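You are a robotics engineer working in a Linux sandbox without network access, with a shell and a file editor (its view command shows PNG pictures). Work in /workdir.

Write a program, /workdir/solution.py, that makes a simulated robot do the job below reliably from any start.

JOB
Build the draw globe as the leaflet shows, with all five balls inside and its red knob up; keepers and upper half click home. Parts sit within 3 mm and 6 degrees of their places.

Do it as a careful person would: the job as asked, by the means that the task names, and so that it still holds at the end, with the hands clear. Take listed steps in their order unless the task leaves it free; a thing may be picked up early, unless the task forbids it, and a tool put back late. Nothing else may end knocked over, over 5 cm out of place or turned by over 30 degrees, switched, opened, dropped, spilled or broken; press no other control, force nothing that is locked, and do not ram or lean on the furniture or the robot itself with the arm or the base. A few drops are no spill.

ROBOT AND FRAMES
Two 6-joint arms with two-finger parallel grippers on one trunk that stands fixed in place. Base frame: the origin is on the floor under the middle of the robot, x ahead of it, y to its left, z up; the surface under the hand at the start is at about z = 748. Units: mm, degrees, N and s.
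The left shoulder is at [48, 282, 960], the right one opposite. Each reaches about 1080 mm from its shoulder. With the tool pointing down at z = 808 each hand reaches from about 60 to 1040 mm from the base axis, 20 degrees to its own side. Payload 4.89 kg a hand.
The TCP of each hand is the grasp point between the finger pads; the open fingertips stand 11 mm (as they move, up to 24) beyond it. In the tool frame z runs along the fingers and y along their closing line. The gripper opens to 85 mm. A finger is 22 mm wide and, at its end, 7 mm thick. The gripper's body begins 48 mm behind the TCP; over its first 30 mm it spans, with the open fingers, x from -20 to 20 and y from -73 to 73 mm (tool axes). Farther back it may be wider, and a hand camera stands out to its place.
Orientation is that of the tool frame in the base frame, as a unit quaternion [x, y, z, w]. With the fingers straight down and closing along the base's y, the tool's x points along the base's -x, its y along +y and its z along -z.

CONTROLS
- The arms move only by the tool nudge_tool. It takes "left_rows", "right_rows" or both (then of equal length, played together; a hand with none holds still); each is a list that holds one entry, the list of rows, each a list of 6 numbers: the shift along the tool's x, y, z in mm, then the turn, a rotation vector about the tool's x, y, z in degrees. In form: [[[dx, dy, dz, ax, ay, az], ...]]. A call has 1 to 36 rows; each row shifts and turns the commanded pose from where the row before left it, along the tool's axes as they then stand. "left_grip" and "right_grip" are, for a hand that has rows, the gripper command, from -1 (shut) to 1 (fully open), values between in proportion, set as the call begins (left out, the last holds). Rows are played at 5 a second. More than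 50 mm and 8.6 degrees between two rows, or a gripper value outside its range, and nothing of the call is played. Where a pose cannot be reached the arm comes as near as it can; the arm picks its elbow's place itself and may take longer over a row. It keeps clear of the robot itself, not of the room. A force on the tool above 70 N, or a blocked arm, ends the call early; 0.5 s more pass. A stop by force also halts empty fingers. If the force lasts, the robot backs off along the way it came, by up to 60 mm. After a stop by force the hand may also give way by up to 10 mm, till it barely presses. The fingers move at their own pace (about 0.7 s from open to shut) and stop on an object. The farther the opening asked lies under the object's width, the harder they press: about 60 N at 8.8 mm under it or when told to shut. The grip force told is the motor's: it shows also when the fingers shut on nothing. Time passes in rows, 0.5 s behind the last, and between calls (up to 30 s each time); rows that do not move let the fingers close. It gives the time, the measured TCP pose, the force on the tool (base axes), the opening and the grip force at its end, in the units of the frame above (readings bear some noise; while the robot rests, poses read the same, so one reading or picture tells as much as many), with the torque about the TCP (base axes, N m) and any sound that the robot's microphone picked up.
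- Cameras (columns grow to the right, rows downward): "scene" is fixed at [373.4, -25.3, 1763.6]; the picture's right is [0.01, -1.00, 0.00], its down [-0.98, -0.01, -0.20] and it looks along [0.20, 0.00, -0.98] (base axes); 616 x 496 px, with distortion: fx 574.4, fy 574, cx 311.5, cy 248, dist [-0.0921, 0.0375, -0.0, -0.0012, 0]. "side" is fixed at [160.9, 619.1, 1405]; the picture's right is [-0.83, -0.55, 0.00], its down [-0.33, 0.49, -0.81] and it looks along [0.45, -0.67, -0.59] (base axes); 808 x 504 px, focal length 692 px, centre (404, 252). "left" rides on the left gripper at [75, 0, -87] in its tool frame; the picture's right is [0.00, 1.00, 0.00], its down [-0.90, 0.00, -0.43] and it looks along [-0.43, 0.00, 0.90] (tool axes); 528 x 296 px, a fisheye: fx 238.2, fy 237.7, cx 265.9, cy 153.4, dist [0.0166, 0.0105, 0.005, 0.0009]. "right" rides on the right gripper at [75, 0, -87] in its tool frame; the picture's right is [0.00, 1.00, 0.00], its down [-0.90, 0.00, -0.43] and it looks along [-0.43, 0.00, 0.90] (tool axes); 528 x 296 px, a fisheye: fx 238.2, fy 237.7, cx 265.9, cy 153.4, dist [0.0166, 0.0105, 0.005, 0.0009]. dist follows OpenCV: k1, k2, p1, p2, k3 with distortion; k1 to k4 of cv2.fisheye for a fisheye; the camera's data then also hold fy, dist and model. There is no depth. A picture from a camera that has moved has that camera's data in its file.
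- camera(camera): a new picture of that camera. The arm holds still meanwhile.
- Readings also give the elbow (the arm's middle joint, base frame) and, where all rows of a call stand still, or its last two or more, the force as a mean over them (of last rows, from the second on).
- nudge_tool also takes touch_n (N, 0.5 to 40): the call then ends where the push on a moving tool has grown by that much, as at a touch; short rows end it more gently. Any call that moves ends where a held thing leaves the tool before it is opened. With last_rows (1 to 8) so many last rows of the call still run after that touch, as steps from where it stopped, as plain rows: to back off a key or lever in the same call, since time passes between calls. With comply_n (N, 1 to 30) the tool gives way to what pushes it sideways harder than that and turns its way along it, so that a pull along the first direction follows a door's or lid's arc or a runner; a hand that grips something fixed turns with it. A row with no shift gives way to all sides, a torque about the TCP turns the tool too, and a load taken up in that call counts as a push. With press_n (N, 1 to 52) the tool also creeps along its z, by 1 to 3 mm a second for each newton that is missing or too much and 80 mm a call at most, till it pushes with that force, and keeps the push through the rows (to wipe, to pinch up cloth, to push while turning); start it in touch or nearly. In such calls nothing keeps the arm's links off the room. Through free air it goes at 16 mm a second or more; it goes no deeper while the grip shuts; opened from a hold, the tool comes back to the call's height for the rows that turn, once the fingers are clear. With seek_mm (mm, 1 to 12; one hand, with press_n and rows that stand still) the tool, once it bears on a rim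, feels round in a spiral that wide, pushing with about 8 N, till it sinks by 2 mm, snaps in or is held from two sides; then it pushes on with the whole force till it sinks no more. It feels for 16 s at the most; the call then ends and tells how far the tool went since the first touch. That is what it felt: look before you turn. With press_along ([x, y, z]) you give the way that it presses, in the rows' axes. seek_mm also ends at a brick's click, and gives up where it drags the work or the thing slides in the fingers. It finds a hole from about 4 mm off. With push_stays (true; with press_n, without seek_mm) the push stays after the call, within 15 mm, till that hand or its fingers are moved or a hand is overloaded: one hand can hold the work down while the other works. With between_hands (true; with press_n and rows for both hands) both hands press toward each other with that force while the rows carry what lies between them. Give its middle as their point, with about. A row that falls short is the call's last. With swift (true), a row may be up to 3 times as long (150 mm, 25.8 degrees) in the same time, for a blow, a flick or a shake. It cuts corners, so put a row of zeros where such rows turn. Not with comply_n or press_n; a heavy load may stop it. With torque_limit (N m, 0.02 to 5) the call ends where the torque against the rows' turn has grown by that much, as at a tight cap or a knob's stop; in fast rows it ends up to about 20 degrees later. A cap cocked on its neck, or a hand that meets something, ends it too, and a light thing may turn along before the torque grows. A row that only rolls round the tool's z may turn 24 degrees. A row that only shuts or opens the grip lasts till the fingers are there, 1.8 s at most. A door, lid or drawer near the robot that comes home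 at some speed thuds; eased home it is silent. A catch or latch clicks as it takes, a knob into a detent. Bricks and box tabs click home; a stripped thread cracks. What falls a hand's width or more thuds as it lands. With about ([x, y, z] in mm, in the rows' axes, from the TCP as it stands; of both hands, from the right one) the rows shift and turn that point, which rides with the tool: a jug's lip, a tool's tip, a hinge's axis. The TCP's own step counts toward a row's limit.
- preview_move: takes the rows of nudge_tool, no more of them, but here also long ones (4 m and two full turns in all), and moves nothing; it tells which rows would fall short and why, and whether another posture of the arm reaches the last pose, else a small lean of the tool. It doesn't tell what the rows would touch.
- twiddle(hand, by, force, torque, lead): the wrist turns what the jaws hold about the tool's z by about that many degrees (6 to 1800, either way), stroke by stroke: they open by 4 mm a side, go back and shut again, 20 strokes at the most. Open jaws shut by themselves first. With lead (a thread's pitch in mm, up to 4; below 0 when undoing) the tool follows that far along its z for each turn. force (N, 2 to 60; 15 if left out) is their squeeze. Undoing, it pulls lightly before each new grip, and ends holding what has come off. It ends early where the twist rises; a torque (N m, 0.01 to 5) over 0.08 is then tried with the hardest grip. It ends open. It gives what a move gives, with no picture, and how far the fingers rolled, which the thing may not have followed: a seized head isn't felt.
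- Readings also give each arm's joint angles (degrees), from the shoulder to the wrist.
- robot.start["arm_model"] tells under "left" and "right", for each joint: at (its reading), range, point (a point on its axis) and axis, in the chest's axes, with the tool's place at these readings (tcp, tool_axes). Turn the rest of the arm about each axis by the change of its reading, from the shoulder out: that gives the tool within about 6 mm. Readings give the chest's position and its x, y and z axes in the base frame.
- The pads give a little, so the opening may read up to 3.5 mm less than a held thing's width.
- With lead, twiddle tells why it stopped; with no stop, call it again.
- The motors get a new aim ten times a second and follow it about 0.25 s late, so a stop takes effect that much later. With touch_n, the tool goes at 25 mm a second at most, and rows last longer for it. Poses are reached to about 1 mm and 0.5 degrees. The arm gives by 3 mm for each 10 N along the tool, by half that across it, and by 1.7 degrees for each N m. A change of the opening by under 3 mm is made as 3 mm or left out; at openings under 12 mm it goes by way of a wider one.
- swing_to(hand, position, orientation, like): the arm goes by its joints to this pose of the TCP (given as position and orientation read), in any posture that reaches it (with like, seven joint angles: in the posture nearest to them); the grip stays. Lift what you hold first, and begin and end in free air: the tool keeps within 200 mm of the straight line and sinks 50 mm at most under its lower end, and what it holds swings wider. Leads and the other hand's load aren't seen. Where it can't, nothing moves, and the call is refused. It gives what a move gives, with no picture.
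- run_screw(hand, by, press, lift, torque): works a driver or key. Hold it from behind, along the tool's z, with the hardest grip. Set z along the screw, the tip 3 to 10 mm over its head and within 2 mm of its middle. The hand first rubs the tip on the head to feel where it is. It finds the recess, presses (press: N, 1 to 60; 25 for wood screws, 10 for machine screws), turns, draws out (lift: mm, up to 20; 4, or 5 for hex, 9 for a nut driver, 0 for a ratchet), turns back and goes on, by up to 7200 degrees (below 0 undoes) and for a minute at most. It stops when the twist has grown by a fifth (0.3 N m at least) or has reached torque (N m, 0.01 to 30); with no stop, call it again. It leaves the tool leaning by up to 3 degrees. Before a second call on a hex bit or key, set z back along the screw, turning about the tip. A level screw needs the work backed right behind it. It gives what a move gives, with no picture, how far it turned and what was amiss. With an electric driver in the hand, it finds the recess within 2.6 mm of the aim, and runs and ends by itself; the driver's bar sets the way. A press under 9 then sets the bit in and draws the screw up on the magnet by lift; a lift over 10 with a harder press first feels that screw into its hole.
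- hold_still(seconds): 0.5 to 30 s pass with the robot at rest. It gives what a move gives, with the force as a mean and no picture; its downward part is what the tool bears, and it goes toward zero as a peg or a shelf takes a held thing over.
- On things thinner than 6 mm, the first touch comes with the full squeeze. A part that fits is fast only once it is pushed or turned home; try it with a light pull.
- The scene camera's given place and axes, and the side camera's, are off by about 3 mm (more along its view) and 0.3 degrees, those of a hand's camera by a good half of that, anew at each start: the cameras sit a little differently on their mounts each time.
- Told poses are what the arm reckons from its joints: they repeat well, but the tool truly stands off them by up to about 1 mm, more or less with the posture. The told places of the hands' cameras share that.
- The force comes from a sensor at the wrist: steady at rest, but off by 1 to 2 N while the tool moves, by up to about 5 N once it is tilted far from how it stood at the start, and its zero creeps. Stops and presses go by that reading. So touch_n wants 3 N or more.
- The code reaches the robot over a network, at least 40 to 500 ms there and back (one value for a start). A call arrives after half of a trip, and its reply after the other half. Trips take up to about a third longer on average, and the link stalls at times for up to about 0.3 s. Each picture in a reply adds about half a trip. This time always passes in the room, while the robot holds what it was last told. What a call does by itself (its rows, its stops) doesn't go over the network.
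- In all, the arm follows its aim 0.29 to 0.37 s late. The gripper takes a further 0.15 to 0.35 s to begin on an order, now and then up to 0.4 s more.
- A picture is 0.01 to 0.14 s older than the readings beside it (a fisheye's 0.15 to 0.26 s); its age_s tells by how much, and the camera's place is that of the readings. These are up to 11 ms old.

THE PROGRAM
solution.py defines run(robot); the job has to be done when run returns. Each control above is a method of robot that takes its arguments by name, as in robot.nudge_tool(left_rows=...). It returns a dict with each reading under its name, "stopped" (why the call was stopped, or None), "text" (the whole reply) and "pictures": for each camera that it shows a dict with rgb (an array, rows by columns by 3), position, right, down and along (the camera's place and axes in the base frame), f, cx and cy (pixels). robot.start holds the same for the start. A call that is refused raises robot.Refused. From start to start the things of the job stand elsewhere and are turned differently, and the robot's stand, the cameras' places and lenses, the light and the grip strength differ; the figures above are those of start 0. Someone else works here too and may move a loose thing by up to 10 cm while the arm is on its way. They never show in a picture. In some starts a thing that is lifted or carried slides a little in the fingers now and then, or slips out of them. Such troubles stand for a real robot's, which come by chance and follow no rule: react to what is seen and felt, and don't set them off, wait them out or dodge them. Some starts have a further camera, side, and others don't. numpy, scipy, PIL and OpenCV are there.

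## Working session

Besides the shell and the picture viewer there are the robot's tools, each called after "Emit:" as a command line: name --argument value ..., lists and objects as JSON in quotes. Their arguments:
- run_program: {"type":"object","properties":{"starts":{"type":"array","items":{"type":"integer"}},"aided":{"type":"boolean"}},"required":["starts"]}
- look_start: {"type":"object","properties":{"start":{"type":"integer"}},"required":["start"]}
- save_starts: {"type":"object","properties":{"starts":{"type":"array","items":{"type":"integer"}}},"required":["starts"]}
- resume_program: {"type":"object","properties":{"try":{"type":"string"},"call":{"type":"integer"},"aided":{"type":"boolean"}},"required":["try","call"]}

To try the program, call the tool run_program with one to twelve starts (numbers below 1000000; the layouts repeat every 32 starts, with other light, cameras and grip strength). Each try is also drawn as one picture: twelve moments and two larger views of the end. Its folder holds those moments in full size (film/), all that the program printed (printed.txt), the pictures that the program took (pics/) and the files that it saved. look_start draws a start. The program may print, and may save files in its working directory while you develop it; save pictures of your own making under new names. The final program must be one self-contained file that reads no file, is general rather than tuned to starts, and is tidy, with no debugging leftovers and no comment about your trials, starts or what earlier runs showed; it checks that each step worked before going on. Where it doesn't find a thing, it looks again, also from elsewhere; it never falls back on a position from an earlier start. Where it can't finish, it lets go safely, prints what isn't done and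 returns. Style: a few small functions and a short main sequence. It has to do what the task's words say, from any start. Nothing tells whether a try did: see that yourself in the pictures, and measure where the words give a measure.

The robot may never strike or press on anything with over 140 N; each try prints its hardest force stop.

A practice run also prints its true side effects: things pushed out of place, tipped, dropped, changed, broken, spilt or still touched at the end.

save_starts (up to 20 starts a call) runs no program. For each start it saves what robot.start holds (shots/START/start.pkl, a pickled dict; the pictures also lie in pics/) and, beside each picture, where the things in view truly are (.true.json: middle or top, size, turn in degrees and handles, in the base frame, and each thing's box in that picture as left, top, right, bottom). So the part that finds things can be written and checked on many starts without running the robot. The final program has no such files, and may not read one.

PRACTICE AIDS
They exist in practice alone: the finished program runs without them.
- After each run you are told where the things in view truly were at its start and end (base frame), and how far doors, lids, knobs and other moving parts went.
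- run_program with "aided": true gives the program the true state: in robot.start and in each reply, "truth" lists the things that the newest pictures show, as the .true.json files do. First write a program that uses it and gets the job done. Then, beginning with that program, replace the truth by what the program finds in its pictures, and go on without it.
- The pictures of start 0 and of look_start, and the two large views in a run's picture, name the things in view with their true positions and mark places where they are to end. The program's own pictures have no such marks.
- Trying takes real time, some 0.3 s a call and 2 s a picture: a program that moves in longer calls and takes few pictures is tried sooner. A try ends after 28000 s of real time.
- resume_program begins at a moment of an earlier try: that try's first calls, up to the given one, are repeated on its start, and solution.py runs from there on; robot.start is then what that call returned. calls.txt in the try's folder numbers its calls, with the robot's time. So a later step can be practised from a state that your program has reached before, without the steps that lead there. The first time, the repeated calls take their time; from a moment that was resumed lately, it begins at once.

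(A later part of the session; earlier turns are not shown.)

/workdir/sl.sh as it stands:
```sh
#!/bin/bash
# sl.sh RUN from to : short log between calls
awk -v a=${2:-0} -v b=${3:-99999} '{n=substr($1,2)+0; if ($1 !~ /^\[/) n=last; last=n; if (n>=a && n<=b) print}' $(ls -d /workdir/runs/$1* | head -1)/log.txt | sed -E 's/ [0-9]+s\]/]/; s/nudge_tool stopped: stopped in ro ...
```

```bash
cd /workdir && cat src/g_*.py src/h_*.py
```

```text
# ------------------------------------------------------------------ keeping track of the scene

SURVEY = [(-30, 280, 90), (-30, 90, 90), (60, 60, 15), (60, 250, 15),
          (-90, 250, -15), (-90, 60, -15), (-30, 200, -90), (-30, 40, -90)]


def hand_down(at, yaw=0, tilt=0):
    return pose(at, yaw * Z) @ DOWN @ turned(Y, tilt)


def gaze(point, reach, yaw, tilt):
    """The tool pose that puts the point in the middle of its camera's picture."""
    return hand_down(point, yaw, tilt) @ pose(turn=turn_of(CAMERA_MOUNT)) @ pose(-reach * Z) @ inv(CAMERA_MOUNT)


class Cell:
    """The two arms, and what is known to stand before them."""

    def __init__(self, robot):
        self.arms = Arm(robot, 'left'), Arm(robot, 'right')
        self.table = Thing(TABLE, pose((450, 0, TABLE_HEIGHT)))
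        self.bench = self.base = None
        self.around, self.parts, self.lost = [], [], []
        self.survey_spins = itertools.cycle((0, 12, -12))

    def loose(self, kind):
        return [part for part in self.parts if part.kind is kind and not part.fitted]

    def fitted(self, kind):
        return [part for part in self.parts if part.kind is kind and part.fitted]

    def lacking(self, kind):
        return len(PLACES[kind]) - len(self.fitted(kind))

    def lose(self, part):
        """Counts a part as missing until a search tells where it is."""
        self.parts.remove(part)
        self.lost.append(part)

    def misfit(self, part):
        """The shift, in the base's axes, and the angle by which a part is off its place."""
        here = inv(self.base.pose) @ part.pose
        place = min(PLACES[part.kind], key=lambda place: part.kind.apart(here, place)[0])
        return Thing(part.shape, here).middle - Thing(part.shape, place).middle, part.kind.apart(here, place)[1]

    @property
    def finished_globe(self):
        return [Thing(kind.shape, self.base.pose @ place) for kind in PLACES for place in PLACES[kind][:2]]

    @property
    def globe(self):
        """The base and the parts that are built onto it."""
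        return [part for part in self.parts if part.fitted and part.kind is not BALLS]

    @property
    def supports(self):
        trays = [thing for thing in self.around if thing.shape is OTHER_KIT]
        return [thing for thing in (self.table, self.bench, *trays, *self.globe) if thing]

    @property
    def overhead(self):
        """The layer in which a loose part might stand unseen."""
        height = 100 if len(self.fitted(UPRIGHTS)) == 2 else 140
        return Thing(Shape([box(4000, 4000, (0, height))]), pose(TABLE_HEIGHT * Z), 3)

    def things(self, *but):
        loose = [part for part in self.parts if not part.fitted]
        return [thing for thing in dict.fromkeys(self.supports + self.around + loose) if thing not in but]

    def evidence(self, views, region, step, *but):
        backdrop = [thing for thing in self.things(self.table, *but) if thing.shape is not SHIRTS]
        return Evidence(views, region, step, [thing for thing in self.supports if thing not in but], backdrop)

    def go(self, arm, goal):
        if not arm.play(arm.route(goal, self.things(arm.load), self.overhead)):
            arm.play([])
            raise Trouble(f'the {arm.name} arm was stopped on its way')

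    def park(self, arm):
        goal = hand_down((480, 560 * arm.side, 1120))
        if length(arm.tool[:3, 3] - goal[:3, 3]) > 20:
            self.go(arm, goal)

    def nearer_arm(self, part):
        return self.arms[int(part.middle[1] < 0)]

    def make_way(self, arm):
        self.park(self.arms[self.arms[0] is arm])

    def look_at(self, arm, point, yaws, reach=240, at=()):
        """Pictures of a point from about these directions, taken with the hand overhead."""
        self.make_way(arm)
        spin, tilt, back = np.array(list(itertools.product(range(-90, 91, 15), (0, -15, 15), (0, 30, 60, 100)))).T
        things, views = self.things(arm.load), []
        for yaw in yaws:
            tools = np.array([gaze(point, *choice) for choice in zip(reach + back, yaw + spin, tilt)])
            rays = point + np.linspace(0.12, 0.9, 25)[:, None, None] * ((tools @ CAMERA_MOUNT)[:, :3, 3] - point)
            hidden = (distance(self.things(arm.load, *at), rays) < 6).any(0)
            cost = (spin / 45) ** 2 + np.abs(tilt) / 30 + back / 60 + 2 * hidden + arm.strain(tools)
            self.go(arm, tools[np.argmin(cost + 30 * arm.risk(tools, things + [self.overhead]))])
            views.append(arm.look())
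        return views


def find_bench(cell):
    """Looks down from high up until the trays are found, and sets out what stands by them."""
    views = []
    for ahead in 560, 700, 450:
        for arm in cell.arms:
            arm.shift((1100 - arm.tool[2, 3]) * Z, 40, gap=85)
            arm.move(hand_down((ahead, 260 * arm.side, 1100)), 40)
            views.append(arm.look())
        region = box((300, 1050), 1300, (TABLE_HEIGHT - 8, TABLE_HEIGHT + 32))
        bench, like = cell.evidence(views, region, 4).find(BENCHES, [], 4)
        if like > LIKELY:
            cell.bench, cell.table.pose, bench.doubt = bench, bench.pose, 1
            leaflets = [Thing(LEAFLET, bench.pose @ pose(y * Y), 4) for y in range(-81, 82, 3)]
            cell.around = [Thing(SHIRTS, bench.pose, 4), Thing(OTHER_KIT, bench.pose, 3),
                           max(leaflets, key=lambda leaflet: edge_share([leaflet], views))]
            return views
    raise Trouble('the bench with the kit was not found')


def survey(cell):
    """Pictures of the whole bench, from slightly other places each time."""
    views, spin = [], next(cell.survey_spins)
    for arm in cell.arms:
        side = arm.side * np.sign(cell.bench.pose[1, 1])
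        for x, y, yaw in SURVEY:
            point = carry(cell.bench.pose, x * X + y * side * Y)
            views += cell.look_at(arm, point, [yaw * arm.side + spin], 300)
    return views


def plate_side(base, views, things):
    """Above 0 if the brass name plate is on the base's -y face, below 0 if on the other."""
    lead = 0
    for side in -1, 1:
        face = base.pose @ pose(55 * side * Y)
        facing = [view for view in views if side * unit(carry(inv(face), view.camera[:3, 3]))[1] > 0.25]
        plate, blank = (colour_at(carry(base.pose, np.array([(x, 55.3 * side, z) for x in xs for z in (9, 12, 15)])),
                                  WOOD, facing, things) for xs in (range(-40, 41, 4), (-85, -75, -65, 65, 75, 85)))
        if len(plate) > 40 and len(blank) > 8:
            lead -= side * (np.mean(plate) - np.mean(blank) - 0.3)
    return lead


def find_base(cell, views):
    """Finds the base and which way it faces, and tunes both cameras on it and on the trays."""
    for _ in range(3):
        base, like = cell.evidence(views, box((-210, 170), 600, (-8, 32), cell.bench.pose), 4).find(BASES, [], 3)
        lead = plate_side(base, views, [base, *cell.things()])
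        if like > LIKELY and abs(lead) > 0.15:
            break
        views += survey(cell)
    else:
        raise Trouble('the base, or its name plate, was not found')
    base.pose, base.fitted, base.doubt = base.pose @ turned(Z, 180 * (lead < 0)), True, 1
    cell.base, cell.parts = base, [base]
    refine([cell.bench], views, [base], SLIDING)
    for arm in cell.arms:
        calibrate(arm, [view for view in views if view.arm is arm], [cell.bench, base])
    refine([base], views, [], SLIDING)


def take_stock(cell, views, width=840):
    """Finds all the loose parts afresh, the large ones first."""
    cell.parts = [part for part in cell.parts if part.fitted]
    evidence = cell.evidence(views, box((-216, 220), width, (-7.5, 135), cell.bench.pose), 3)
    for kind in UPPER_HALVES, LOWER_HALVES, UPRIGHTS, WHEELS, KEEPERS, BALLS:
        for _ in range(cell.lacking(kind)):
            part, like = evidence.find(kind, cell.things())
            if like > LIKELY / 2:
                cell.parts.append(part)
                evidence.explain([part])


def relocate(cell, part, views):
    """Fits a loose part to new views, searching round its place if need be; gives its likeness."""
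    others = cell.things(part)
    refine([part], views, others, part.kind.slack)
    part.settle(cell.supports)
    like = np.nan_to_num(likeness(part, views, others))
    for reach, step in (part.kind.size + 130, 3), (part.kind.size + 15, 1 + part.kind.size / 40):
        if like > SURE:
            break
        region = box(2 * reach, 2 * reach, (-7.5, min(150, part.middle[2] - TABLE_HEIGHT + reach)),
                     pose((*part.middle[:2], TABLE_HEIGHT)))
        found, found_like = cell.evidence(views, region, step, part).find(part.kind, others)
        if found_like > max(like, LIKELY / 2):
            part.pose, like = found.pose, found_like
    if part.kind is WHEELS:
        read_roll(part, views)
    if part.kind is BALLS:
        part.pose = pose(part.middle, turn_of(cell.bench.pose))
    return like


def inspect(cell, arm, part):
    """Looks closely at a loose part and checks on its neighbours, any of which may have been moved."""
    expected = part.pose
    for _ in range(3):
        point = part.middle
        views = cell.look_at(arm, point, (100 * arm.side, 0, -100 * arm.side), at=[part])
        for other in [other for other in cell.parts if not other.fitted and other is not part]:
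            if length(other.middle - point) < 170 and likeness(other, views, cell.things()) < LIKELY:
                if relocate(cell, other, views) < LIKELY:
                    cell.parts.remove(other)
        if relocate(cell, part, views) < LIKELY and length(part.middle - point) < 25:
            break
        if length(part.middle - point) < 25:
            return views
    part.pose = expected
    cell.lose(part)
    raise Trouble('it is not where it was')


def check_globe(cell, arm):
    """Looks at the globe as it stands, finds it again if it was moved, and fits its parts anew."""
    base = cell.base
    for _ in range(3):
        point = carry(base.pose, 40 * Z * min(2, len(cell.globe) - 1))
        views = cell.look_at(arm, point, (70 * arm.side, -70 * arm.side), 260, cell.globe)
        refine(cell.globe, views, cell.things(), SLIDING)
        if likeness(base, views, cell.things()) > SURE:
            break
        evidence = cell.evidence(views, box(460, 400, (-8, 32), base.pose), 4, *cell.globe)
        found, like = evidence.find(BASES, cell.things(*cell.globe), 3)
        if like > max(LIKELY, likeness(base, views, cell.things())):
            motion = found.pose @ turned(Z, 180 * (found.pose[:3, 0] @ base.pose[:3, 0] < 0)) @ inv(base.pose)
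            for part in cell.globe:
                part.pose = motion @ part.pose
    for part in cell.globe[1:]:
        plays = [turned(Y, 0.6 * way) if part.kind is UPRIGHTS else pose(way * base.pose[:3, 0] @ part.pose[:3, :3])
                 for way in (0, -3.5, 3.5)]
        part.pose = best_fit(part.shape, part.pose @ plays, views, cell.things(part),
                             (1.5, 1, FIXED, 0.5, 1, 0.5), pose(part.pose[:3, 3], turn_of(base.pose))).pose
    return views


# ------------------------------------------------------------------ handling a part

def resting_places(cell, part, rest):
    """Poses in which the part could be laid down so turned, the most open ones first."""
    things = cell.things(part) + cell.finished_globe
    drop = carry(rest, part.shape.points)[:, 2].min()
    spots = carry(cell.bench.pose, np.array(list(itertools.product(range(-150, 101, 10), range(-330, 331, 10), (0, 8)))))
    spots = spots[np.abs(distance(cell.supports, spots)) < 0.5]
    openness = np.min([distance(things, spots + height * Z, True) / height for height in (30, 70, 120)], 0)
    openness -= length(spots - part.middle) / 3000
    while openness.max() > 0.3:
        spot = spots[np.argmax(openness)]
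        openness[length(spots - spot) < 35] = 0
        for spin in spins(Z, 360 if part.kind is BALLS else 45):
            points = carry(pose(spot - drop * Z) @ spin @ rest, part.shape.points)
            feet = points[points[:, 2] < spot[2] + 0.5]
            if distance(things, feet - Z).max() < 0 < distance(things, points + Z, True).min():
                yield pose(spot - drop * Z) @ spin @ rest


def choose_grasp(arms, parts, seats, entry, things):
    """The first good grasp on one of the parts, nearer arm first, or else the best there is."""
    grasps = []
    for arm, part in sorted(itertools.product(arms, parts), key=lambda pair: -pair[0].side * pair[1].middle[1]):
        grasps.append(best_grasp(arm, part, seats, entry, [thing for thing in things if thing is not part]))
        if grasps[-1].cost < GOOD:
            break
    return min(grasps, key=lambda grasp: grasp.cost)


def choose_lift(arms, part, things):
    """The best grasp for just lifting the part."""
    return choose_grasp(arms, [part], [pose(160 * Z) @ part.pose], Z, things)


def cheaper(grasp, other):
    """The other grasp if it is clearly the better one."""
    return other if other.cost < grasp.cost - 2 else grasp


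def choose_stopover(cell, part, seats, entry, least):
    """A grasp that lays the part down flat where a good grasp can take it on to its seat; none can
    cost less than `least`."""
    things = cell.things(part)
    places = (place for place in itertools.islice(resting_places(cell, part, part.kind.rests[-1]), 120)
              if choose_grasp(cell.arms, [Part(part.kind, place)], seats, entry, things).cost < GOOD)
    best = Grasp(HOPELESS, None, part, None, None, None)
    while best.cost > max(GOOD, least + 1) and (some := list(itertools.islice(places, 8))):
        best = min(best, choose_grasp(cell.arms, [part], some, Z, things), key=lambda grasp: grasp.cost)
    return best


def open_places(cell, part):
    """Some poses on open ground for the part, turned as it is."""
    return list(itertools.islice(resting_places(cell, part, pose(turn=turn_of(part.pose))), 32))


def choose_seat(cell, arm, seats, entry):
    """The seat that is best to reach with the part as the hand holds it."""
    seats = arm.load.kind.all_ways(seats)
    cost, index = best_seat(arm, seats @ inv(arm.hold), arm.gap, entry, cell.things(arm.load))
    if cost >= HOPELESS:
        raise Trouble('there is no room to put it down as it is held')
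    return seats[index]


def clear_of(arm, part, tool, gap):
    """The tool pose drawn back from the part till the fingers are well clear of it."""
    ways = [pose(rise * way_in(tool)) @ tool for rise in range(35, 150, 10)]
    return ways[np.argmax(np.r_[arm.risk(ways[:-1], [part], gap) < 0.03, True])]


def reach_for(cell, grasp):
    """Brings the open fingers over the part and takes a last picture of it."""
    _, arm, part, grip, width, _ = grasp
    if grasp.cost >= HOPELESS:
        raise Trouble('there is no room to grasp it')
    cell.make_way(arm)
    arm.set_gap(width + PLAY)
    cell.go(arm, clear_of(arm, part, part.pose @ grip, width + PLAY))
    return arm.look()


def close_on(grasp, tool):
    _, arm, part, _, width, _ = grasp
    arm.move(clear_of(arm, part, tool, width + PLAY), settle=0)
    arm.move(tool, 8, touch_n=6)
    if length((arm.tool - tool)[:3, 3]) > 3:
        part.snags.append(tool)
        raise Trouble('the fingers met something')
    arm.set_gap(0)
    if not -4 < arm.gap - width < 2.5:
        part.snags.append(tool)
        raise Trouble('the fingers did not close on it as planned')


def pick_up(cell, grasp, views):
    _, arm, part, grip, _, _ = grasp
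    views, others = views + [reach_for(cell, grasp)], cell.things(part)
    refine([part], views, others, part.kind.slack)
    part.settle(cell.supports)
    if not still_there(part, views[-1], others):
        raise Trouble('it was moved')
    close_on(grasp, part.pose @ grip)
    view = arm.look()
    error = inv(view.tool) @ part.pose @ grip
    part.pose = view.tool @ pose(error[:3, 3] * (1, 0, 1), turn_of(error) * Y) @ inv(grip)
    if part.kind is WHEELS:
        read_roll(part, views + [view])
    arm.load, arm.hold, arm.grasp_view = part, inv(view.tool) @ part.pose, view
    arm.shift(30 * Z)


def hover(arm, seat, entry):
    """The tool pose from which the held part is moved onto the seat."""
    return pose((STANDOFF + SLIDE * entry[2]) * entry) @ seat @ inv(arm.hold)


def shortfall(arm, seat, entry):
    return (arm.load.pose - seat)[:3, 3] @ entry


def lower_onto(arm, seat, entry, beyond):
    """Moves the held part in till it touches."""
    arm.move(hover(arm, seat, entry), settle=0)
    arm.move(pose(-beyond * entry) @ seat @ inv(arm.hold), 4, touch_n=5)


def let_go(arm, part):
    arm.load, gap = None, arm.gap + PLAY
    arm.set_gap(gap)
    arm.move(clear_of(arm, part, arm.tool, gap), 10, touch_n=10)


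def lay_down(cell, arm, seat):
    cell.go(arm, hover(arm, seat, Z))
    lower_onto(arm, seat, Z, 4)
    arm.load.laid_at = arm.load.middle
    let_go(arm, arm.load)


@contextlib.contextmanager
def fingertips_on(cell, arm, part, aside=0):
    """Sets the shut fingertips on top of the part, and lifts them off again afterwards."""
    points = carry(part.pose, part.shape.points)
    top = points[points[:, 2] > points[:, 2].max() - 2.5].mean(0)
    top = (*top[:2], points[:, 2].max()) + aside * np.ones(3)
    tools = hand_down(top + fingertip(0) * Z) @ spins(Z, 30)
    costs = arm.strain(tools) + 10 * arm.risk(tools, cell.things(part), 0)
    if costs.min() >= HOPELESS:
        raise Trouble('there is no room to touch it')
    arm.set_gap(0)
    cell.go(arm, pose(15 * Z) @ tools[np.argmin(costs)])
    arm.shift(-18 * Z, 2, touch_n=4)
    yield
    arm.shift(25 * Z)
    arm.set_gap(40)


def choose_drag(cell, arm, part):
    """The short way along the ground that best frees a hemmed-in part, and what grasping it would
    cost then."""
    things, best = cell.things(part), (HOPELESS, None)
    points = carry(pose(Z) @ part.pose, part.shape.points)
    for reach, spin in itertools.product((0.3, 0.55, 0.8, 1.05), spins(Z, 45)):
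        way = reach * part.kind.size * (cell.bench.pose @ spin)[:3, 0]
        room = distance(things, points + np.linspace(0, way, 5)[:, None], True).min(1)
        if best[0] > GOOD / 2 and room.min() >= min(0, room[0]):
            cost = choose_lift([arm], Part(part.kind, pose(way) @ part.pose), things).cost
            best = min(best, (cost, way), key=lambda choice: choice[0])
    return best


def drag(cell, arm, part, way):
    """Draws a part along under the fingertips; a ball rolls, and so goes half as far as they do."""
    stroke = 2 * way if part.kind is BALLS else way
    with fingertips_on(cell, arm, part, (way - stroke) / 2):
        arm.press(5, -Z)
        arm.shift(stroke, 2, touch_n=20)
    part.pose = pose(way) @ part.pose


def fetch(cell, parts, seats, entry):
    """Picks up the handiest part and gives the grasp; or, where no good grasp leads to a seat, only
    brings the part to a better place."""
    _, arm, part, *_ = choose_grasp(cell.arms, parts, seats, entry, cell.things())
    views = inspect(cell, arm, part)
    shift, angle = cell.misfit(part)
    if length(shift) < 6 and angle < 10:
        part.fitted = True
        return None
    grasp = direct = choose_grasp(cell.arms, [part], seats, entry, cell.things())
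    if direct.cost > FAIR:
        lift = choose_lift(cell.arms, part, cell.things()).cost
        cost, way = choose_drag(cell, arm, part) if lift > FAIR else (lift, None)
        if cost < lift - 3:
            return drag(cell, arm, part, way)
        grasp = cheaper(grasp, choose_stopover(cell, part, seats, entry, lift))
        if grasp.cost > max(FAIR, lift + 2) and length(part.middle - part.laid_at) > 15:
            grasp = cheaper(grasp, choose_grasp(cell.arms, [part], open_places(cell, part), Z, cell.things()))
    pick_up(cell, grasp, views if grasp.arm is arm else inspect(cell, grasp.arm, part))
    return grasp if grasp is direct else lay_down(cell, grasp.arm, grasp.seat)


def recover(cell):
    """Sets down, turned as it is, what a hand still holds, and brings low hands up clear."""
    for arm in cell.arms:
        if arm.load:
            arm.shift(SLIDE * Z, touch_n=15)
            lay_down(cell, arm, choose_seat(cell, arm, open_places(cell, arm.load), Z))
        elif arm.tool[2, 3] < TABLE_HEIGHT + 130 or arm.squeezing:
            arm.set_gap(min(85, arm.gap + PLAY * arm.squeezing))
            arm.shift(50 * way_in(arm.tool), touch_n=15)
```

```bash
cd /workdir && cat src/i_*.py; cat exp/log.py
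```

```text
# ------------------------------------------------------------------ building

OVERSHOOT = 6  # the loose uprights give way by about this before the wheel slides along the axle
SHORTFALLS = {UPRIGHTS: 11, LOWER_HALVES: 6, KEEPERS: 5, WHEELS: 5, BALLS: 12, UPPER_HALVES: 4}
FORCES = {UPRIGHTS: [10], KEEPERS: [15, 25], UPPER_HALVES: [25, 40, 52]}
CLICKING = KEEPERS, UPPER_HALVES


def seats_for(cell, kind):
    """The free places for a part of this kind as the globe stands, and the direction from which it
    comes onto them."""
    base = cell.base.pose
    uprights = [upright.pose for upright in cell.fitted(UPRIGHTS)]
    if kind is UPRIGHTS:
        seats = base @ PLACES[kind]
    elif kind is KEEPERS:
        seats = [upright @ pose(124 * Z) for upright in uprights]
    elif kind is LOWER_HALVES:
        one, other = (carry(upright, 104 * Z) for upright in uprights)
        seats = [pose((one + other) / 2, Z * np.degrees(np.arctan2(*(other - one)[1::-1])))]
    else:
        lower = cell.fitted(LOWER_HALVES)[0].pose
        if kind is WHEELS:
            outward = np.sign(lower[:3, 0] @ base[:3, 0])
            return [lower @ pose(PLACES[kind][0][0, 3] * outward * X)], outward * lower[:3, 0]
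        return [pose(carry(lower, -6 * Z)) if kind is BALLS else lower], Z
    return [seat for seat in seats if all(kind.apart(seat, part.pose)[0] > 30 for part in cell.fitted(kind))], Z


def sighted(cell, view, seat):
    """The seat's pose as this view has it, which cancels the arm's small errors of reckoning."""
    ghosts = [Thing(part.shape, part.pose) for part in cell.globe]
    refine(ghosts, [view], cell.things(*cell.globe), (1, 1, 0.3, 0.1, 0.1, 0.3), pose(seat[:3, 3]))
    return ghosts[0].pose @ inv(cell.base.pose) @ seat


def slide_in(arm, seat, entry):
    """Moves the held part onto its seat; tells whether it got there. A wheel that misses the axle
    pushes the base off with hardly any force, so the axle has to bear a light push down on it."""
    kind = arm.load.kind
    lower_onto(arm, seat, entry, OVERSHOOT if kind is WHEELS else 2.5)
    if shortfall(arm, seat, entry) > 3.5 and kind not in (WHEELS, BALLS):
        arm.press(10, -entry, seek_mm=3)
    if shortfall(arm, seat, entry) > SHORTFALLS[kind]:
        return False
    if kind is not WHEELS:
        return True
    arm.shift(-min(0, shortfall(arm, seat, entry)) * entry, 2)
    level, borne = arm.tool, not arm.shift(-7 * Z, 1, touch_n=5)
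    arm.move(level, 2)
    return borne


def insert(cell, arm):
    """Carries the held part to its seat, lines it up by sight and moves it in; gives that seat."""
    part = arm.load
    for attempt, sideways in enumerate((0, 0) if part.kind is WHEELS else (0, 0, 1, -1)):
        seats, entry = seats_for(cell, part.kind)
        seat = choose_seat(cell, arm, seats, entry)
        cell.go(arm, hover(arm, seat, entry))
        view = arm.look()
        if part.kind is not BALLS and has_slid(part.shape, arm.hold, arm.grasp_view, view):
            raise Trouble('it slid in the fingers')
        if attempt or edge_share(cell.globe, [view], cell.things()) > 0.3:
            aside = pose(sideways * unit(np.cross(entry, arm.tool[:3, 1])))
            if slide_in(arm, aside @ sighted(cell, view, seat), entry):
                return seat
            arm.shift(STANDOFF * entry, 8)
        check_globe(cell, arm)
    raise Trouble('it does not go in')


def press_home(arm, forces):
    for force in forces:
        if not arm.clicked:
            arm.press(force, -Z)


def search(cell, kind):
    """Looks all round, and then closely, for parts of this kind. Balls that left the fingers over
    the bowl count as inside it once they are not found outside."""
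    over_bowl = [part for part in cell.lost if part.kind is BALLS and length(cell.misfit(part)[0][:2]) < 75]
    take_stock(cell, survey(cell), 1140)
    for part in cell.loose(kind):
        with contextlib.suppress(Trouble):
            if part in cell.parts:
                inspect(cell, cell.nearer_arm(part), part)
    for part in over_bowl[:cell.lacking(BALLS) - len(cell.loose(BALLS))]:
        part.fitted = True
        cell.parts.append(part)
    cell.lost.clear()


def fit_one(cell, kind):
    """Fetches one part of this kind and fits it; tells whether that kind is complete."""
    if not cell.loose(kind):
        search(cell, kind)
    elif grasp := fetch(cell, cell.loose(kind), *seats_for(cell, kind)):
        arm, part = grasp.arm, grasp.part
        arm.clicked = False
        seat = insert(cell, arm)
        press_home(arm, FORCES.get(kind, []))
        let_go(arm, part)
        part.fitted, part.doubt, part.pose = True, 1, seat
        if kind in CLICKING and not arm.clicked:
            with fingertips_on(cell, arm, part):
                press_home(arm, (30, 42, 52))
        part.clicked = kind in CLICKING and arm.clicked
        if kind is BALLS and not cell.lacking(kind):
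            cell.lose(part)
        elif kind is not BALLS:
            views = check_globe(cell, arm)
            if not part.clicked and likeness(part, views, cell.things()) < SURE:
                part.fitted = False
                raise Trouble('it is not seen in its place')
    return not cell.lacking(kind)


def make_room(cell):
    """Moves aside a small part that would be hard to grasp beside the globe; tells if there is none."""
    for part in cell.loose(KEEPERS) + cell.loose(WHEELS) + cell.loose(BALLS):
        if cell.base.distance(part.middle[None]) < 40:
            now, later = (choose_lift(cell.arms, part, cell.things() + more).cost for more in ([], cell.finished_globe))
            if later > max(GOOD, now + 3):
                if grasp := fetch(cell, [part], open_places(cell, part), Z):
                    lay_down(cell, grasp.arm, grasp.seat)
                return False
    return True


def lead(cell, part, shifts):
    """Takes hold of a fitted part, leads it slowly through small shifts, and looks at the result."""
    grasp = choose_lift(cell.arms, part, cell.things())
    close_on(grasp, sighted(cell, reach_for(cell, grasp), part.pose) @ grasp.grip)
    for shift in shifts:
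        grasp.arm.shift(shift, 0.4)
    let_go(grasp.arm, part)
    check_globe(cell, grasp.arm)


def true_up(cell):
    """Centres the globe or the wheel along the axle; tells if all was in place. Lifting the axle a
    little lets a leaning upright stand up again."""
    axle = cell.base.pose[:3, 0]
    off = {part: cell.misfit(part)[0][0] for part in cell.globe[1:]}
    handles = cell.fitted(UPPER_HALVES) or cell.fitted(LOWER_HALVES)
    if handles and any(abs(off[part]) > 2.1 for part in off if part.kind is not WHEELS):
        lead(cell, handles[0], [-off[handles[0]] * axle, 2.4 * Z, -2.4 * Z])
        return False
    for wheel in cell.fitted(WHEELS):
        if abs(beyond := off[wheel] - off[handles[0]] / 2) > 1.5:
            past = OVERSHOOT * np.sign(beyond) * axle
            lead(cell, wheel, [-off[wheel] * axle - past, past])
            return False
    return True


def repeat(cell, name, times, step, *arguments):
    """Runs a step till it tells that nothing is left for it to do; tells whether that came about."""
    for _ in range(times):
        try:
            recover(cell)
            if step(cell, *arguments):
                return True
        except Trouble as trouble:
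            print(f'{name}: {trouble}')
    return False


def prepare(cell):
    views = find_bench(cell) + survey(cell)
    find_base(cell, views)
    take_stock(cell, views)
    return True


def build(cell):
    repeat(cell, 'making room', 5, make_room)
    for kind in PLACES:
        if cell.lacking(kind) and not repeat(cell, kind.name, cell.lacking(kind) + 10, fit_one, kind):
            return
        repeat(cell, 'truing up', 3, true_up)


def stand_clear(cell):
    with contextlib.suppress(Trouble):
        recover(cell)
    for arm in cell.arms:
        with contextlib.suppress(Trouble):
            if arm.load:
                arm.shift((TABLE_HEIGHT - arm.tool[2, 3]) * Z, 5, touch_n=5)
                let_go(arm, arm.load)
            cell.park(arm)


def faults(cell):
    """What is not done."""
    found = [f'{kind.name} not fitted ({cell.lacking(kind)})' for kind in PLACES if cell.lacking(kind)]
    for part in cell.globe[1:]:
        shift, angle = cell.misfit(part)
        if length(shift) > 3 or angle > 6:
            found.append(f'{part.kind.name} {length(shift):.0f} mm and {angle:.0f} degrees off its place')
        if part.kind in CLICKING and not part.clicked:
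            found.append(f'{part.kind.name} was not heard to click')
    return found


def run(robot):
    cell = Cell(robot)
    if repeat(cell, 'looking round', 2, prepare):
        build(cell)
    stand_clear(cell)
    print('Not done: ' + '; '.join(faults(cell)) if faults(cell) else 'The draw globe is built.')


# ================================================================== DEV ONLY: logging and resuming
import os, pickle, sys, time, json, traceback
np.set_printoptions(precision=1, suppress=True, linewidth=200, floatmode='fixed')
NAME = {'base': 'draw globe base', 'upright': 'forked upright', 'keeper': 'axle keeper', 'hand wheel': 'hand wheel', 'ball': 'number ball', 'lower half': 'lower globe half', 'upper half': 'upper globe half'}
class D: calls = 0; t = 0; truth = []; cell = None; last = None; t0 = time.time(); views = []
def LOG(*a):
    with open('log.txt', 'a') as f: print(f'[{D.calls} {D.t:.0f}s]', *a, file=f)
class Proxy:
    def __init__(s, r): s._r = r; s.start = r.start; s.Refused = r.Refused
    def __getattr__(s, n):
        def call(**k):
            out = getattr(s._r, n)(**k); D.calls += 1; D.t = out.get('t', D.t)
            if n == 'camera':
                D.truth = out.get('truth') or []
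                D.last = out['pictures'][k['camera']]
            if out.get('stopped') or out.get('heard'): LOG('   ', n, 'stopped:', str(out.get('stopped')).split('; the comm')[0][:130], '| heard:', out.get('heard'))
            return out
        return call
def terr(p):
    T = [t for t in D.truth if t['name'] == NAME.get(p.kind.name)]
    if not T: return ''
    t = min(T, key=lambda t: length(t['centre'] - p.middle)); tilt = np.degrees(np.arccos(p.pose[2, 2].clip(-1, 1)))
    top = carry(p.pose, p.shape.points); c = (top.min(0) + top.max(0)) / 2
    return f"err{c - t['centre']} tilt {tilt:.0f}/{t.get('tilt')} yaw {np.degrees(np.arctan2(p.pose[1,0],p.pose[0,0])):.0f}/{t.get('yaw')}"
def state(cell):
    return dict(bench=cell.bench and cell.bench.pose, around=[t.pose for t in cell.around], parts=[(p.kind.name, p.pose, p.fitted) for p in cell.parts],
                arms=[(a.mount, a.offset, a.bias, a.tool) for a in cell.arms])
def restore(cell, d):
    K = {k.name: k for k in [*PLACES, BASES]}
    cell.bench = Part(BENCHES, d['bench']); cell.bench.doubt = 1; cell.table.pose = d['bench']
    cell.around = [Thing(sh, w, db) for sh, w, db in zip((SHIRTS, OTHER_KIT, LEAFLET), d['around'], (4, 3, 4))]
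    cell.parts = [Part(K[n], w) for n, w, f in d['parts']]; cell.base = cell.parts[0]
    for p, (n, w, f) in zip(cell.parts, d['parts']): p.fitted, p.clicked, p.doubt = f, f, 1 if f else p.doubt
    for a, (m, o, b, t) in zip(cell.arms, d['arms']): a.mount, a.offset, a.bias, a.tool = m, o, b, t
def wrap(name, after=None, before=None, owner=None):
    f = getattr(owner, name) if owner else globals()[name]
    def g(*a, **k):
        b = before(*a, **k) if before else None
        out = f(*a, **k)
        if after: after(out, b, *a, **k)
        return out
    setattr(owner, name, g) if owner else globals().__setitem__(name, g)
def _fit(cell, kind):
    os.makedirs('st', exist_ok=True); pickle.dump(state(cell), open(f'st/{D.calls}.pkl', 'wb')); LOG(f'== {kind.name} (real {time.time()-D.t0:.0f}s cpu {time.process_time():.0f}s)')
def _look(v, b, arm):
    os.makedirs('st', exist_ok=True)
    pickle.dump((arm.name, D.last, arm.gap, state(D.cell), arm.load and D.cell.parts.index(arm.load), D.truth), open(f'st/v{D.calls}.pkl', 'wb')); v.n = D.calls
def _like(out, b, part, views, others):
    who = sys._getframe(2).f_code.co_name
    if who not in ('find', 'still_there') and not (who == 'inspect' and not out < SURE): LOG(f'    like {who} {part.kind.name} {out:.2f}', terr(part))
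tl = lambda T: np.degrees(np.arccos(-T[2, 2].clip(-1, 1)))
def _pick(cell, g, views): g.grip is None or LOG(f'  pick {g.arm.name} cost {g.cost:.1f} tilt {tl(g.part.pose@g.grip):.0f}/{tl(g.seat@g.grip):.0f} w {g.width} at', (inv(cell.bench.pose) @ g.part.pose)[:3, 3], 'up', g.part.pose[2, :3])
def delta(a, b): e = inv(a) @ b; return np.r_[e[:3, 3], turn_of(e)]
class Trouble(Exception):
    def __init__(s, m): super().__init__(m); os.makedirs('st', exist_ok=True); pickle.dump(state(D.cell), open(f'st/t{D.calls}.pkl', 'wb')); LOG('!! TROUBLE', m, 'in', [f.name for f in traceback.extract_stack()[-5:-1]])
wrap('fit_one', before=_fit); wrap('look', _look, owner=Arm); wrap('likeness', _like)
wrap('pick_up', lambda o, b, c, g, v: LOG(f'  held gap {g.arm.gap:.1f}'), _pick)
wrap('cheaper', lambda o, b, g, h: LOG(f'    cheaper {g.cost:.1f} {h.cost:.1f}'))
wrap('choose_drag', lambda o, *a: LOG('    roll', o))
wrap('lower_onto', lambda o, b, arm, seat, entry, *a: LOG(f'    short {shortfall(arm, seat, entry):.1f} F', np.array(arm.reading[arm.name+'_contact_force'])))
wrap('sighted', lambda o, b, cell, view, seat: LOG(f'    sighted {edge_share(cell.globe, [view], cell.things()):.2f}', (o - seat)[:3, 3], terr(view.arm.load) if view.arm.load else ''))
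wrap('still_there', lambda o, b, p, v, th: LOG(f'    there {o} {p.kind.name} edge {edge_share([p], [v], th, .5):.2f}', terr(p)))
wrap('press', lambda o, b, arm, f, *a, **k: LOG(f'    press {f} moved', arm.tool[:3, 3] - b, 'clicked', arm.clicked), lambda arm, *a, **k: arm.tool[:3, 3].copy(), owner=Arm)
wrap('take_stock', lambda o, b, cell, *v: LOG('  stock', *[f'{p.kind.name[:3]}{(inv(cell.bench.pose) @ p.pose)[:3, 3].round().astype(int)}' for p in cell.parts]))
wrap('find_base', lambda o, b, cell, v: LOG('  calib', *[np.r_[delta(CAMERA_MOUNT, a.mount), a.offset] for a in cell.arms], terr(cell.base)))
wrap('check_globe', lambda o, b, cell, *a: LOG('    globe', *[f'{p.kind.name[:3]}{cell.misfit(p)[0][:2]}' for p in cell.globe[1:]], 'base moved', delta(b, cell.base.pose)[[0, 1, 5]]), lambda cell, *a: cell.base.pose)
wrap('lead', before=lambda cell, p, sh: LOG('== lead', p.kind.name, sh[0]))
wrap('slide_in', lambda o, *a: o or LOG('    NOT IN'))
_init, _run, _prepare = Cell.__init__, run, prepare
def _cell(s, robot): _init(s, robot); D.cell = s
Cell.__init__ = _cell
def prepare(cell):
    if cell.arms[0].robot.start.get('pictures') and cell.arms[0].robot.start['t'] < 1: return _prepare(cell)
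    folder, call = open('/workdir/resume.txt').read().split(); D.calls = int(call)
    restore(cell, pickle.load(open(f'/workdir/runs/{folder}/st/{call}.pkl', 'rb')))
    for a in cell.arms: a.tool = a.measured
    return True
def run(robot):
    try: _run(Proxy(robot))
    except Exception: LOG(traceback.format_exc()); raise
    import resource; LOG(f'END real {time.time()-D.t0:.0f}s cpu {time.process_time():.0f}s rss {resource.getrusage(0).ru_maxrss>>10}')
```

```bash
cd /workdir && W=190 ./sl.sh 021_start50 0 2000 | head -230
```

```text
[40] calib [0.7 -0.7 0.5 0.1 0.1 -0.2 0.1 -0.9 0.4] [0.2 -0.4 -1.3 0.1 -0.0 0.3 0.7 -0.2 -0.4] err[0.4 -1.1 0.0] tilt 0/0 yaw -2/-2.0
[40] stock bas[14 -29 0] upp[20 -247 8] low[124 288 64] upr[-151 196 8] upr[-100 182 8] han[-90 -339 22] kee[-150 73 8] kee[116 101 8] bal[-123 -334 7] bal[87 -117 9] bal[-166 -103 11] bal[1
[40] == upright (real 331s cpu 67s)
[47] like relocate upright 1.11 err[1.1 -1.5 -0.1] tilt 0/0 yaw 70/70.0
[47] pick left cost 0.0 tilt 0/0 w 14 at [-151.0 196.1 8.0] up [-0.0 -0.0 1.0]
[50] there True upright edge 0.61 err[1.1 -1.4 -0.1] tilt 0/0 yaw 70/70.0
[55] held gap 14.1
[57] sighted 0.62 [-0.6 0.2 -0.0] err[-0.0 -0.8 0.9] tilt 0/0 yaw -1/-1.0
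[59] touch
[59] short 0.6 F [-0.1 0.4 0.5]
[60] press 10 moved [0.1 0.1 0.0] clicked False
[66] like check_globe base 1.28 err[0.5 -1.5 -0.0] tilt 0/0 yaw -2/-2.0
[66] globe upr[0.1 -0.1] base moved [0.0 -0.4 0.1]
[66] like fit_one upright 0.91 err[0.6 -1.6 0.1] tilt 0/0 yaw -2/-2.0
[66] == upright (real 393s cpu 69s)
[72] like relocate upright 0.93 err[1.0 -1.2 -0.1] tilt 0/0 yaw -17/-18.0
[72] pick left cost 0.0 tilt 0/0 w 14 at [-100.1 182.4 8.0] up [0.0 0.0 1.0]
[75] there True upright edge 0.54 err[1.0 -1.2 -0.1] tilt 0/0 yaw -18/-18.0
[80] held gap 14.1
[83] sighted 0.52 [-0.3 0.4 0.1] err[0.8 -0.7 0.2] tilt 0/0 yaw 178/178.0
[85] touch
[85] short 0.6 F [-0.6 1.1 1.1]
[86] press 10 moved [0.2 -0.1 -0.1] clicked False
[92] like check_globe base 1.27 err[0.3 -1.4 -0.0] tilt 0/0 yaw -2/-2.0
[92] globe upr[0.1 -0.1] upr[-0.0 -0.0] base moved [-0.1 0.0 -0.0]
[92] like fit_one upright 1.00 err[0.3 -1.5 0.1] tilt 0/0 yaw 178/178.0
[92] == lower half (real 447s cpu 72s)
[98] like relocate lower half 1.05 err[1.0 -1.3 0.4] tilt 0/0 yaw 95/179.0
[98] pick left cost 0.0 tilt 0/0 w 8 at [123.9 287.3 64.0] up [0.0 -0.0 1.0]
[101] there True lower half edge 0.55 err[1.1 -1.2 0.4] tilt 0/0 yaw 96/179.0
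[106] held gap 8.0
[108] sighted 0.54 [-0.1 -0.3 -0.1] err[-0.2 -0.5 -0.3] tilt 0/0 yaw 178/-99.0
[110] short -2.5 F [-0.8 0.6 -1.7]
[116] like check_globe base 1.08 err[0.1 -1.6 -0.0] tilt 0/0 yaw -2/-2.0
[116] globe low[2.9 -0.6] upr[0.2 -0.0] upr[-0.2 -0.0] base moved [-0.2 -0.1 0.0]
[116] like fit_one lower half 0.20 err[0.1 8.7 30.8] tilt 1/0 yaw 178/-99.0
[116] !! TROUBLE it is not seen in its place in ['build', 'repeat', 'g', 'fit_one']
[116] == lower half (real 492s cpu 75s)
[123] like inspect ball 0.61 err[0.4 -1.8 2.2] tilt 0/9 yaw 169/48.0
[123] like inspect ball 0.71 err[0.7 -1.1 0.5] tilt 0/0 yaw 51/-101.0
[123] like relocate lower half 0.18 err[-0.1 7.4 32.5] tilt 4/0 yaw 178/-99.0
[129] like inspect ball 0.75 err[0.4 -1.8 2.2] tilt 0/9 yaw 169/48.0
[129] like inspect ball 0.80 err[0.7 -1.1 0.5] tilt 0/0 yaw 51/-101.0
[129] like inspect ball 0.76 err[0.7 -1.3 3.7] tilt 0/0 yaw 132/-122.0
[129] like relocate lower half 1.27 err[0.6 -1.2 0.4] tilt 0/0 yaw 81/-99.0
[129] pick right cost 0.0 tilt 0/0 w 8 at [17.5 -40.5 80.0] up [0.0 0.0 1.0]
[132] there True lower half edge 0.64 err[0.6 -1.0 0.4] tilt 0/0 yaw 81/-99.0
[137] held gap 8.0
[139] sighted 0.53 [0.6 0.4 0.0] err[2.2 -0.3 -0.3] tilt 0/0 yaw -1/179.0
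[141] touch
[141] short 0.2 F [0.2 1.0 -0.9]
[147] like check_globe base 1.18 err[0.4 -1.5 -0.0] tilt 0/0 yaw -2/-2.0
[147] globe low[-0.7 -0.5] upr[0.2 0.3] upr[-0.1 0.1] base moved [0.3 0.1 -0.1]
[147] like fit_one lower half 1.20 err[0.7 -1.0 0.7] tilt 0/1 yaw -2/178.0
[147] == keeper (real 556s cpu 83s)
[154] like inspect ball 0.63 err[0.7 -1.3 3.7] tilt 0/0 yaw 132/-122.0
[154] like relocate keeper 1.01 err[-1.0 -2.5 0.0] tilt 90/90 yaw -62/15.0
[154] pick left cost 6.0 tilt 45/45 w 34.0 at [-149.7 73.1 8.0] up [-1.0 0.0 -0.0]
[157] there True keeper edge 0.55 err[-1.0 -2.5 0.0] tilt 90/90 yaw -111/15.0
[162] held gap 33.9
[164] sighted 0.54 [-0.2 -0.2 -0.4] err[0.5 -1.1 -0.2] tilt 0/0 yaw -2/178.0
[166] touch
[166] short 2.1 F [1.0 2.8 1.7]
[167] press 15 moved [-0.1 -0.3 -0.5] clicked False
[168] | heard: snap
[168] press 25 moved [-0.8 -0.3 -1.3] clicked True
[174] like check_globe base 1.21 err[0.5 -1.5 -0.0] tilt 0/0 yaw -2/-2.0
[174] globe low[-0.8 -0.4] upr[0.1 0.2] upr[0.1 0.1] kee[0.3 0.1] base moved [0.0 0.0 0.1]
[174] == keeper (real 610s cpu 88s)
[180] like inspect ball 0.78 err[0.7 -1.1 0.5] tilt 0/0 yaw 51/-101.0
[180] like relocate keeper 0.84 err[3.7 -3.8 1.0] tilt 90/90 yaw -123/146.0
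[180] cheaper 22.0 2.7
[180] pick left cost 2.7 tilt 4/0 w 20.5 at [115.7 100.8 9.0] up [1.0 -0.1 0.0]
[183] there True keeper edge 0.54 err[3.8 -3.9 1.3] tilt 90/90 yaw -123/146.0
[188] held gap 20.8
[191] touch
[191] short 2.4 F [-0.4 0.4 0.2]
[195] == keeper (real 747s cpu 149s)
[201] like relocate keeper 0.91 err[3.4 1.1 0.0] tilt 90/90 yaw 179/-135.0
[201] pick left cost 6.4 tilt 60/30 w 34.0 at [-0.7 169.8 16.0] up [1.0 0.0 0.0]
[204] there True keeper edge 0.68 err[3.6 1.2 0.0] tilt 90/90 yaw 178/-135.0
[209] held gap 33.9
[211] sighted 0.57 [-0.1 -0.3 -0.3] err[0.8 -1.0 -0.1] tilt 1/1 yaw 178/178.0
[213] touch
[213] short 2.0 F [0.3 2.4 1.5]
[214] press 15 moved [0.9 -0.3 -0.5] clicked False
[215] | heard: snap
[215] press 25 moved [-0.7 -0.3 -1.4] clicked True
[221] like check_globe base 1.19 err[0.5 -1.7 0.0] tilt 0/0 yaw -2/-2.0
[221] globe low[-0.8 -0.5] upr[0.1 -0.0] upr[0.2 -0.0] kee[0.0 0.3] kee[0.9 0.3] base moved [0.0 -0.2 0.0]
[221] == hand wheel (real 793s cpu 154s)
[228] like relocate hand wheel 1.15 err[0.8 -1.4 0.6] tilt 0/0 yaw 59/-121.0
[228] pick right cost 2.5 tilt 15/15 w 43 at [-90.2 -338.8 21.6] up [0.0 0.0 1.0]
[231] there True hand wheel edge 0.71 err[0.8 -1.3 0.6] tilt 0/0 yaw 59/-121.0
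[236] held gap 42.2
[238] sighted 0.61 [-0.2 -0.5 -0.2] err[0.3 -1.3 0.6] tilt 1/1 yaw -2/178.0
[240] touch
[240] short 7.9 F [0.1 1.3 0.8]
[240] NOT IN
[245] like check_globe base 1.04 err[-0.0 -1.0 0.0] tilt 0/0 yaw -2/-2.0
[245] globe low[-2.8 -0.5] upr[-0.6 0.0] upr[0.6 -0.1] kee[-2.2 0.1] kee[1.4 0.3] base moved [-4.5 -0.4 -0.3]
[247] sighted 0.59 [-0.2 -0.2 -0.1] err[0.9 -1.4 -0.2] tilt 1/2 yaw -2/178.0
[249] short -6.0 F [1.3 1.6 3.7]
[251] touch
[258] like check_globe base 0.81 err[7.4 -1.8 0.0] tilt 0/0 yaw -2/-2.0
[258] globe low[-9.5 -0.3] upr[-7.4 -0.1] upr[-6.5 -0.1] han[-2.4 -0.8] kee[-8.7 -0.1] kee[-4.8 0.4] base moved [-0.6 0.2 0.0]
[258] like fit_one hand wheel 1.14 err[1.4 -1.3 -0.5] tilt 1/1 yaw -2/178.0
[258] == lead lower half [9.5 -0.3 -0.0]
[261] sighted 0.56 [-0.1 0.2 -0.2] 
[273] like check_globe base 0.74 err[6.6 -1.2 0.0] tilt 0/0 yaw -2/-2.0
[273] like check_globe base 0.74 err[6.6 -1.2 0.0] tilt 0/0 yaw -2/-2.0
[277] like check_globe base 0.94 err[2.2 -0.9 0.0] tilt 0/0 yaw -1/-2.0
[277] globe low[-2.5 0.1] upr[-3.0 0.5] upr[-1.8 -0.3] han[-8.0 -0.3] kee[-5.2 0.5] kee[-0.7 -0.6] base moved [-5.2 0.7 0.5]
[277] == lead lower half [2.5 -0.1 -0.0]
[280] sighted 0.40 [0.0 -0.1 -0.3] 
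[292] like check_globe base 1.04 err[1.7 -1.3 0.0] tilt 0/0 yaw -2/-2.0
[292] globe low[-0.1 -0.1] upr[-1.5 0.5] upr[-1.3 -0.2] han[-8.9 -0.5] kee[-1.7 0.3] kee[-0.6 -0.6] base moved [-0.5 0.6 -0.7]
[292] == lead hand wheel [14.9 -0.5 -0.0]
[295] sighted 0.66 [0.1 0.0 -0.2] 
[307] like check_globe base 1.06 err[1.3 -1.4 0.0] tilt 0/0 yaw -2/-2.0
[307] globe low[0.1 -0.0] upr[-1.3 0.6] upr[-1.1 -0.3] han[-9.6 -0.1] kee[-1.6 0.4] kee[-1.0 -0.2] base moved [-0.4 -0.1 0.1]
[307] == ball (real 1003s cpu 175s)
[313] like relocate ball 1.18 err[0.4 -2.0 0.5] tilt 0/125 yaw 16/-28.0
[313] pick right cost 0.3 tilt 0/0 w 15 at [-124.6 -333.4 7.5] up [-0.0 0.0 1.0]
[316] there True ball edge 0.42 err[1.7 -2.6 0.5] tilt 0/125 yaw -0/-28.0
[321] held gap 14.7
[323] sighted 0.57 [-0.1 0.2 0.2] err[1.6 -0.4 0.3] tilt 0/125 yaw 150/121.0
[325] short -2.5 F [0.4 0.9 0.6]
[327] == ball (real 1053s cpu 178s)
[333] like relocate ball 0.85 err[0.6 -1.8 2.8] tilt 0/9 yaw 169/48.0
[333] pick right cost 1.7 tilt 0/0 w 15 at [87.6 -117.1 9.8] up [-0.0 0.0 1.0]
[336] there True ball edge 0.44 err[0.7 -1.8 2.6] tilt 0/9 yaw -0/48.0
[341] held gap 14.7
[343] sighted 0.58 [-0.1 0.3 0.2] err[0.6 -1.0 1.9] tilt 1/9 yaw -30/19.0
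[345] short -2.5 F [0.2 0.6 0.4]
[347] == ball (real 1087s cpu 181s)
[353] like inspect ball 0.79 err[0.7 -1.3 3.7] tilt 0/0 yaw 132/-122.0
[353] like relocate ball 0.80 err[0.7 -1.5 3.9] tilt 0/0 yaw -108/70.0
[353] pick right cost 0.1 tilt 0/0 w 15 at [-166.4 -102.9 10.8] up [-0.0 0.0 1.0]
[356] there True ball edge 0.46 err[0.7 -1.5 3.7] tilt 0/0 yaw -0/70.0
[361] held gap 14.1
[363] sighted 0.59 [0.2 0.0 0.1] err[0.5 -1.9 3.1] tilt 0/1 yaw -30/39.0
[365] short -2.5 F [0.7 0.4 0.6]
[367] == ball (real 1124s cpu 186s)
[373] like relocate ball 0.80 err[0.7 -1.3 3.8] tilt 0/0 yaw 132/-122.0
[379] like relocate ball 0.04 err[-37.7 -27.3 52.2] tilt 0/173 yaw -0/-72.0
[385] like inspect ball 0.59 err[0.7 -1.1 0.5] tilt 0/0 yaw 51/-101.0
[385] like relocate ball 0.02 err[67.0 5.0 57.7] tilt 0/105 yaw -0/125.0
[385] !! TROUBLE it is not where it was in ['g', 'fit_one', 'fetch', 'inspect']
[385] == ball (real 1169s cpu 195s)
[392] like relocate ball 0.70 err[0.4 -1.4 3.9] tilt 0/0 yaw 51/-101.0
[398] like relocate ball 1.08 err[32.0 -94.6 6.7] tilt 0/0 yaw -0/-101.0
[398] roll (22, None)
[398] cheaper 22.0 22.0
[405] like relocate ball 0.88 err[31.8 -94.7 6.0] tilt 0/0 yaw -0/-101.0
[405] !! TROUBLE there is no room to grasp it in ['fetch', 'g', 'pick_up', 'reach_for']
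[405] == ball (real 1254s cpu 225s)
[411] like relocate ball 0.90 err[32.0 -95.2 5.3] tilt 0/0 yaw -0/-101.0
[411] roll (np.float64(14.33177028010583), array([-9.6, -9.6, 0.0]))
[411] !! TROUBLE there is no room to touch it in ['fetch', 'drag', '__enter__', 'fingertips_on']
[411] == ball (real 1304s cpu 260s)
[417] like relocate ball 0.87 err[32.1 -95.6 5.1] tilt 0/0 yaw -0/-101.0
[417] roll (np.float64(14.855612790533113), array([-9.6, -9.6, 0.0]))
[417] !! TROUBLE there is no room to touch it in ['fetch', 'drag', '__enter__', 'fingertips_on']
[417] == ball (real 1363s cpu 295s)
[423] like relocate ball 0.89 err[32.0 -95.4 5.3] tilt 0/0 yaw -0/-101.0
[423] roll (np.float64(14.095945128588498), array([-9.6, -9.6, 0.0]))
[423] !! TROUBLE there is no room to touch it in ['fetch', 'drag', '__enter__', 'fingertips_on']
[423] == ball (real 1423s cpu 329s)
[429] like relocate ball 0.88 err[32.2 -95.2 5.5] tilt 0/0 yaw -0/-101.0
[429] roll (np.float64(13.607233018549781), array([-9.6, -9.6, 0.0]))
[429] !! TROUBLE there is no room to touch it in ['fetch', 'drag', '__enter__', 'fingertips_on']
[429] == ball (real 1480s cpu 359s)
[435] like relocate ball 0.88 err[31.9 -95.7 5.0] tilt 0/0 yaw -0/-101.0
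[435] roll (np.float64(13.582078896474679), array([-9.6, -9.6, 0.0]))
[435] !! TROUBLE there is no room to touch it in ['fetch', 'drag', '__enter__', 'fingertips_on']
[435] == ball (real 1537s cpu 393s)
[441] like relocate ball 0.86 err[32.0 -95.4 4.9] tilt 0/0 yaw -0/-101.0
[441] roll (np.float64(15.406058300313589), array([-9.6, -9.6, 0.0]))
[441] !! TROUBLE there is no room to touch it in ['fetch', 'drag', '__enter__', 'fingertips_on']
[441] == ball (real 1596s cpu 427s)
[447] like relocate ball 0.84 err[32.0 -95.6 4.7] tilt 0/0 yaw -0/-101.0
[447] roll (np.float64(13.944101648381878), array([-9.6, -9.6, 0.0]))
[447] !! TROUBLE there is no room to touch it in ['fetch', 'drag', '__enter__', 'fingertips_on']
[447] == ball (real 1651s cpu 458s)
[453] like relocate ball 0.90 err[31.8 -95.8 4.7] tilt 0/0 yaw -0/-101.0
[453] roll (np.float64(13.559505855179246), array([-9.6, -9.6, 0.0]))
[453] !! TROUBLE there is no room to touch it in ['fetch', 'drag', '__enter__', 'fingertips_on']
[453] == ball (real 1713s cpu 493s)
[459] like relocate ball 0.86 err[32.0 -95.4 5.2] tilt 0/0 yaw -0/-101.0
[459] roll (np.float64(14.455335005615494), array([-9.6, -9.6, 0.0]))
[459] !! TROUBLE there is no room to touch it in ['fetch', 'drag', '__enter__', 'fingertips_on']
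[459] == ball (real 1760s cpu 518s)
[465] like relocate ball 0.84 err[32.1 -95.8 4.7] tilt 0/0 yaw -0/-101.0
[465] roll (np.float64(13.421341153988893), array([-9.6, -9.6, 0.0]))
[465] !! TROUBLE there is no room to touch it in ['fetch', 'drag', '__enter__', 'fingertips_on']
[466] END real 1817s cpu 542s rss 390
```

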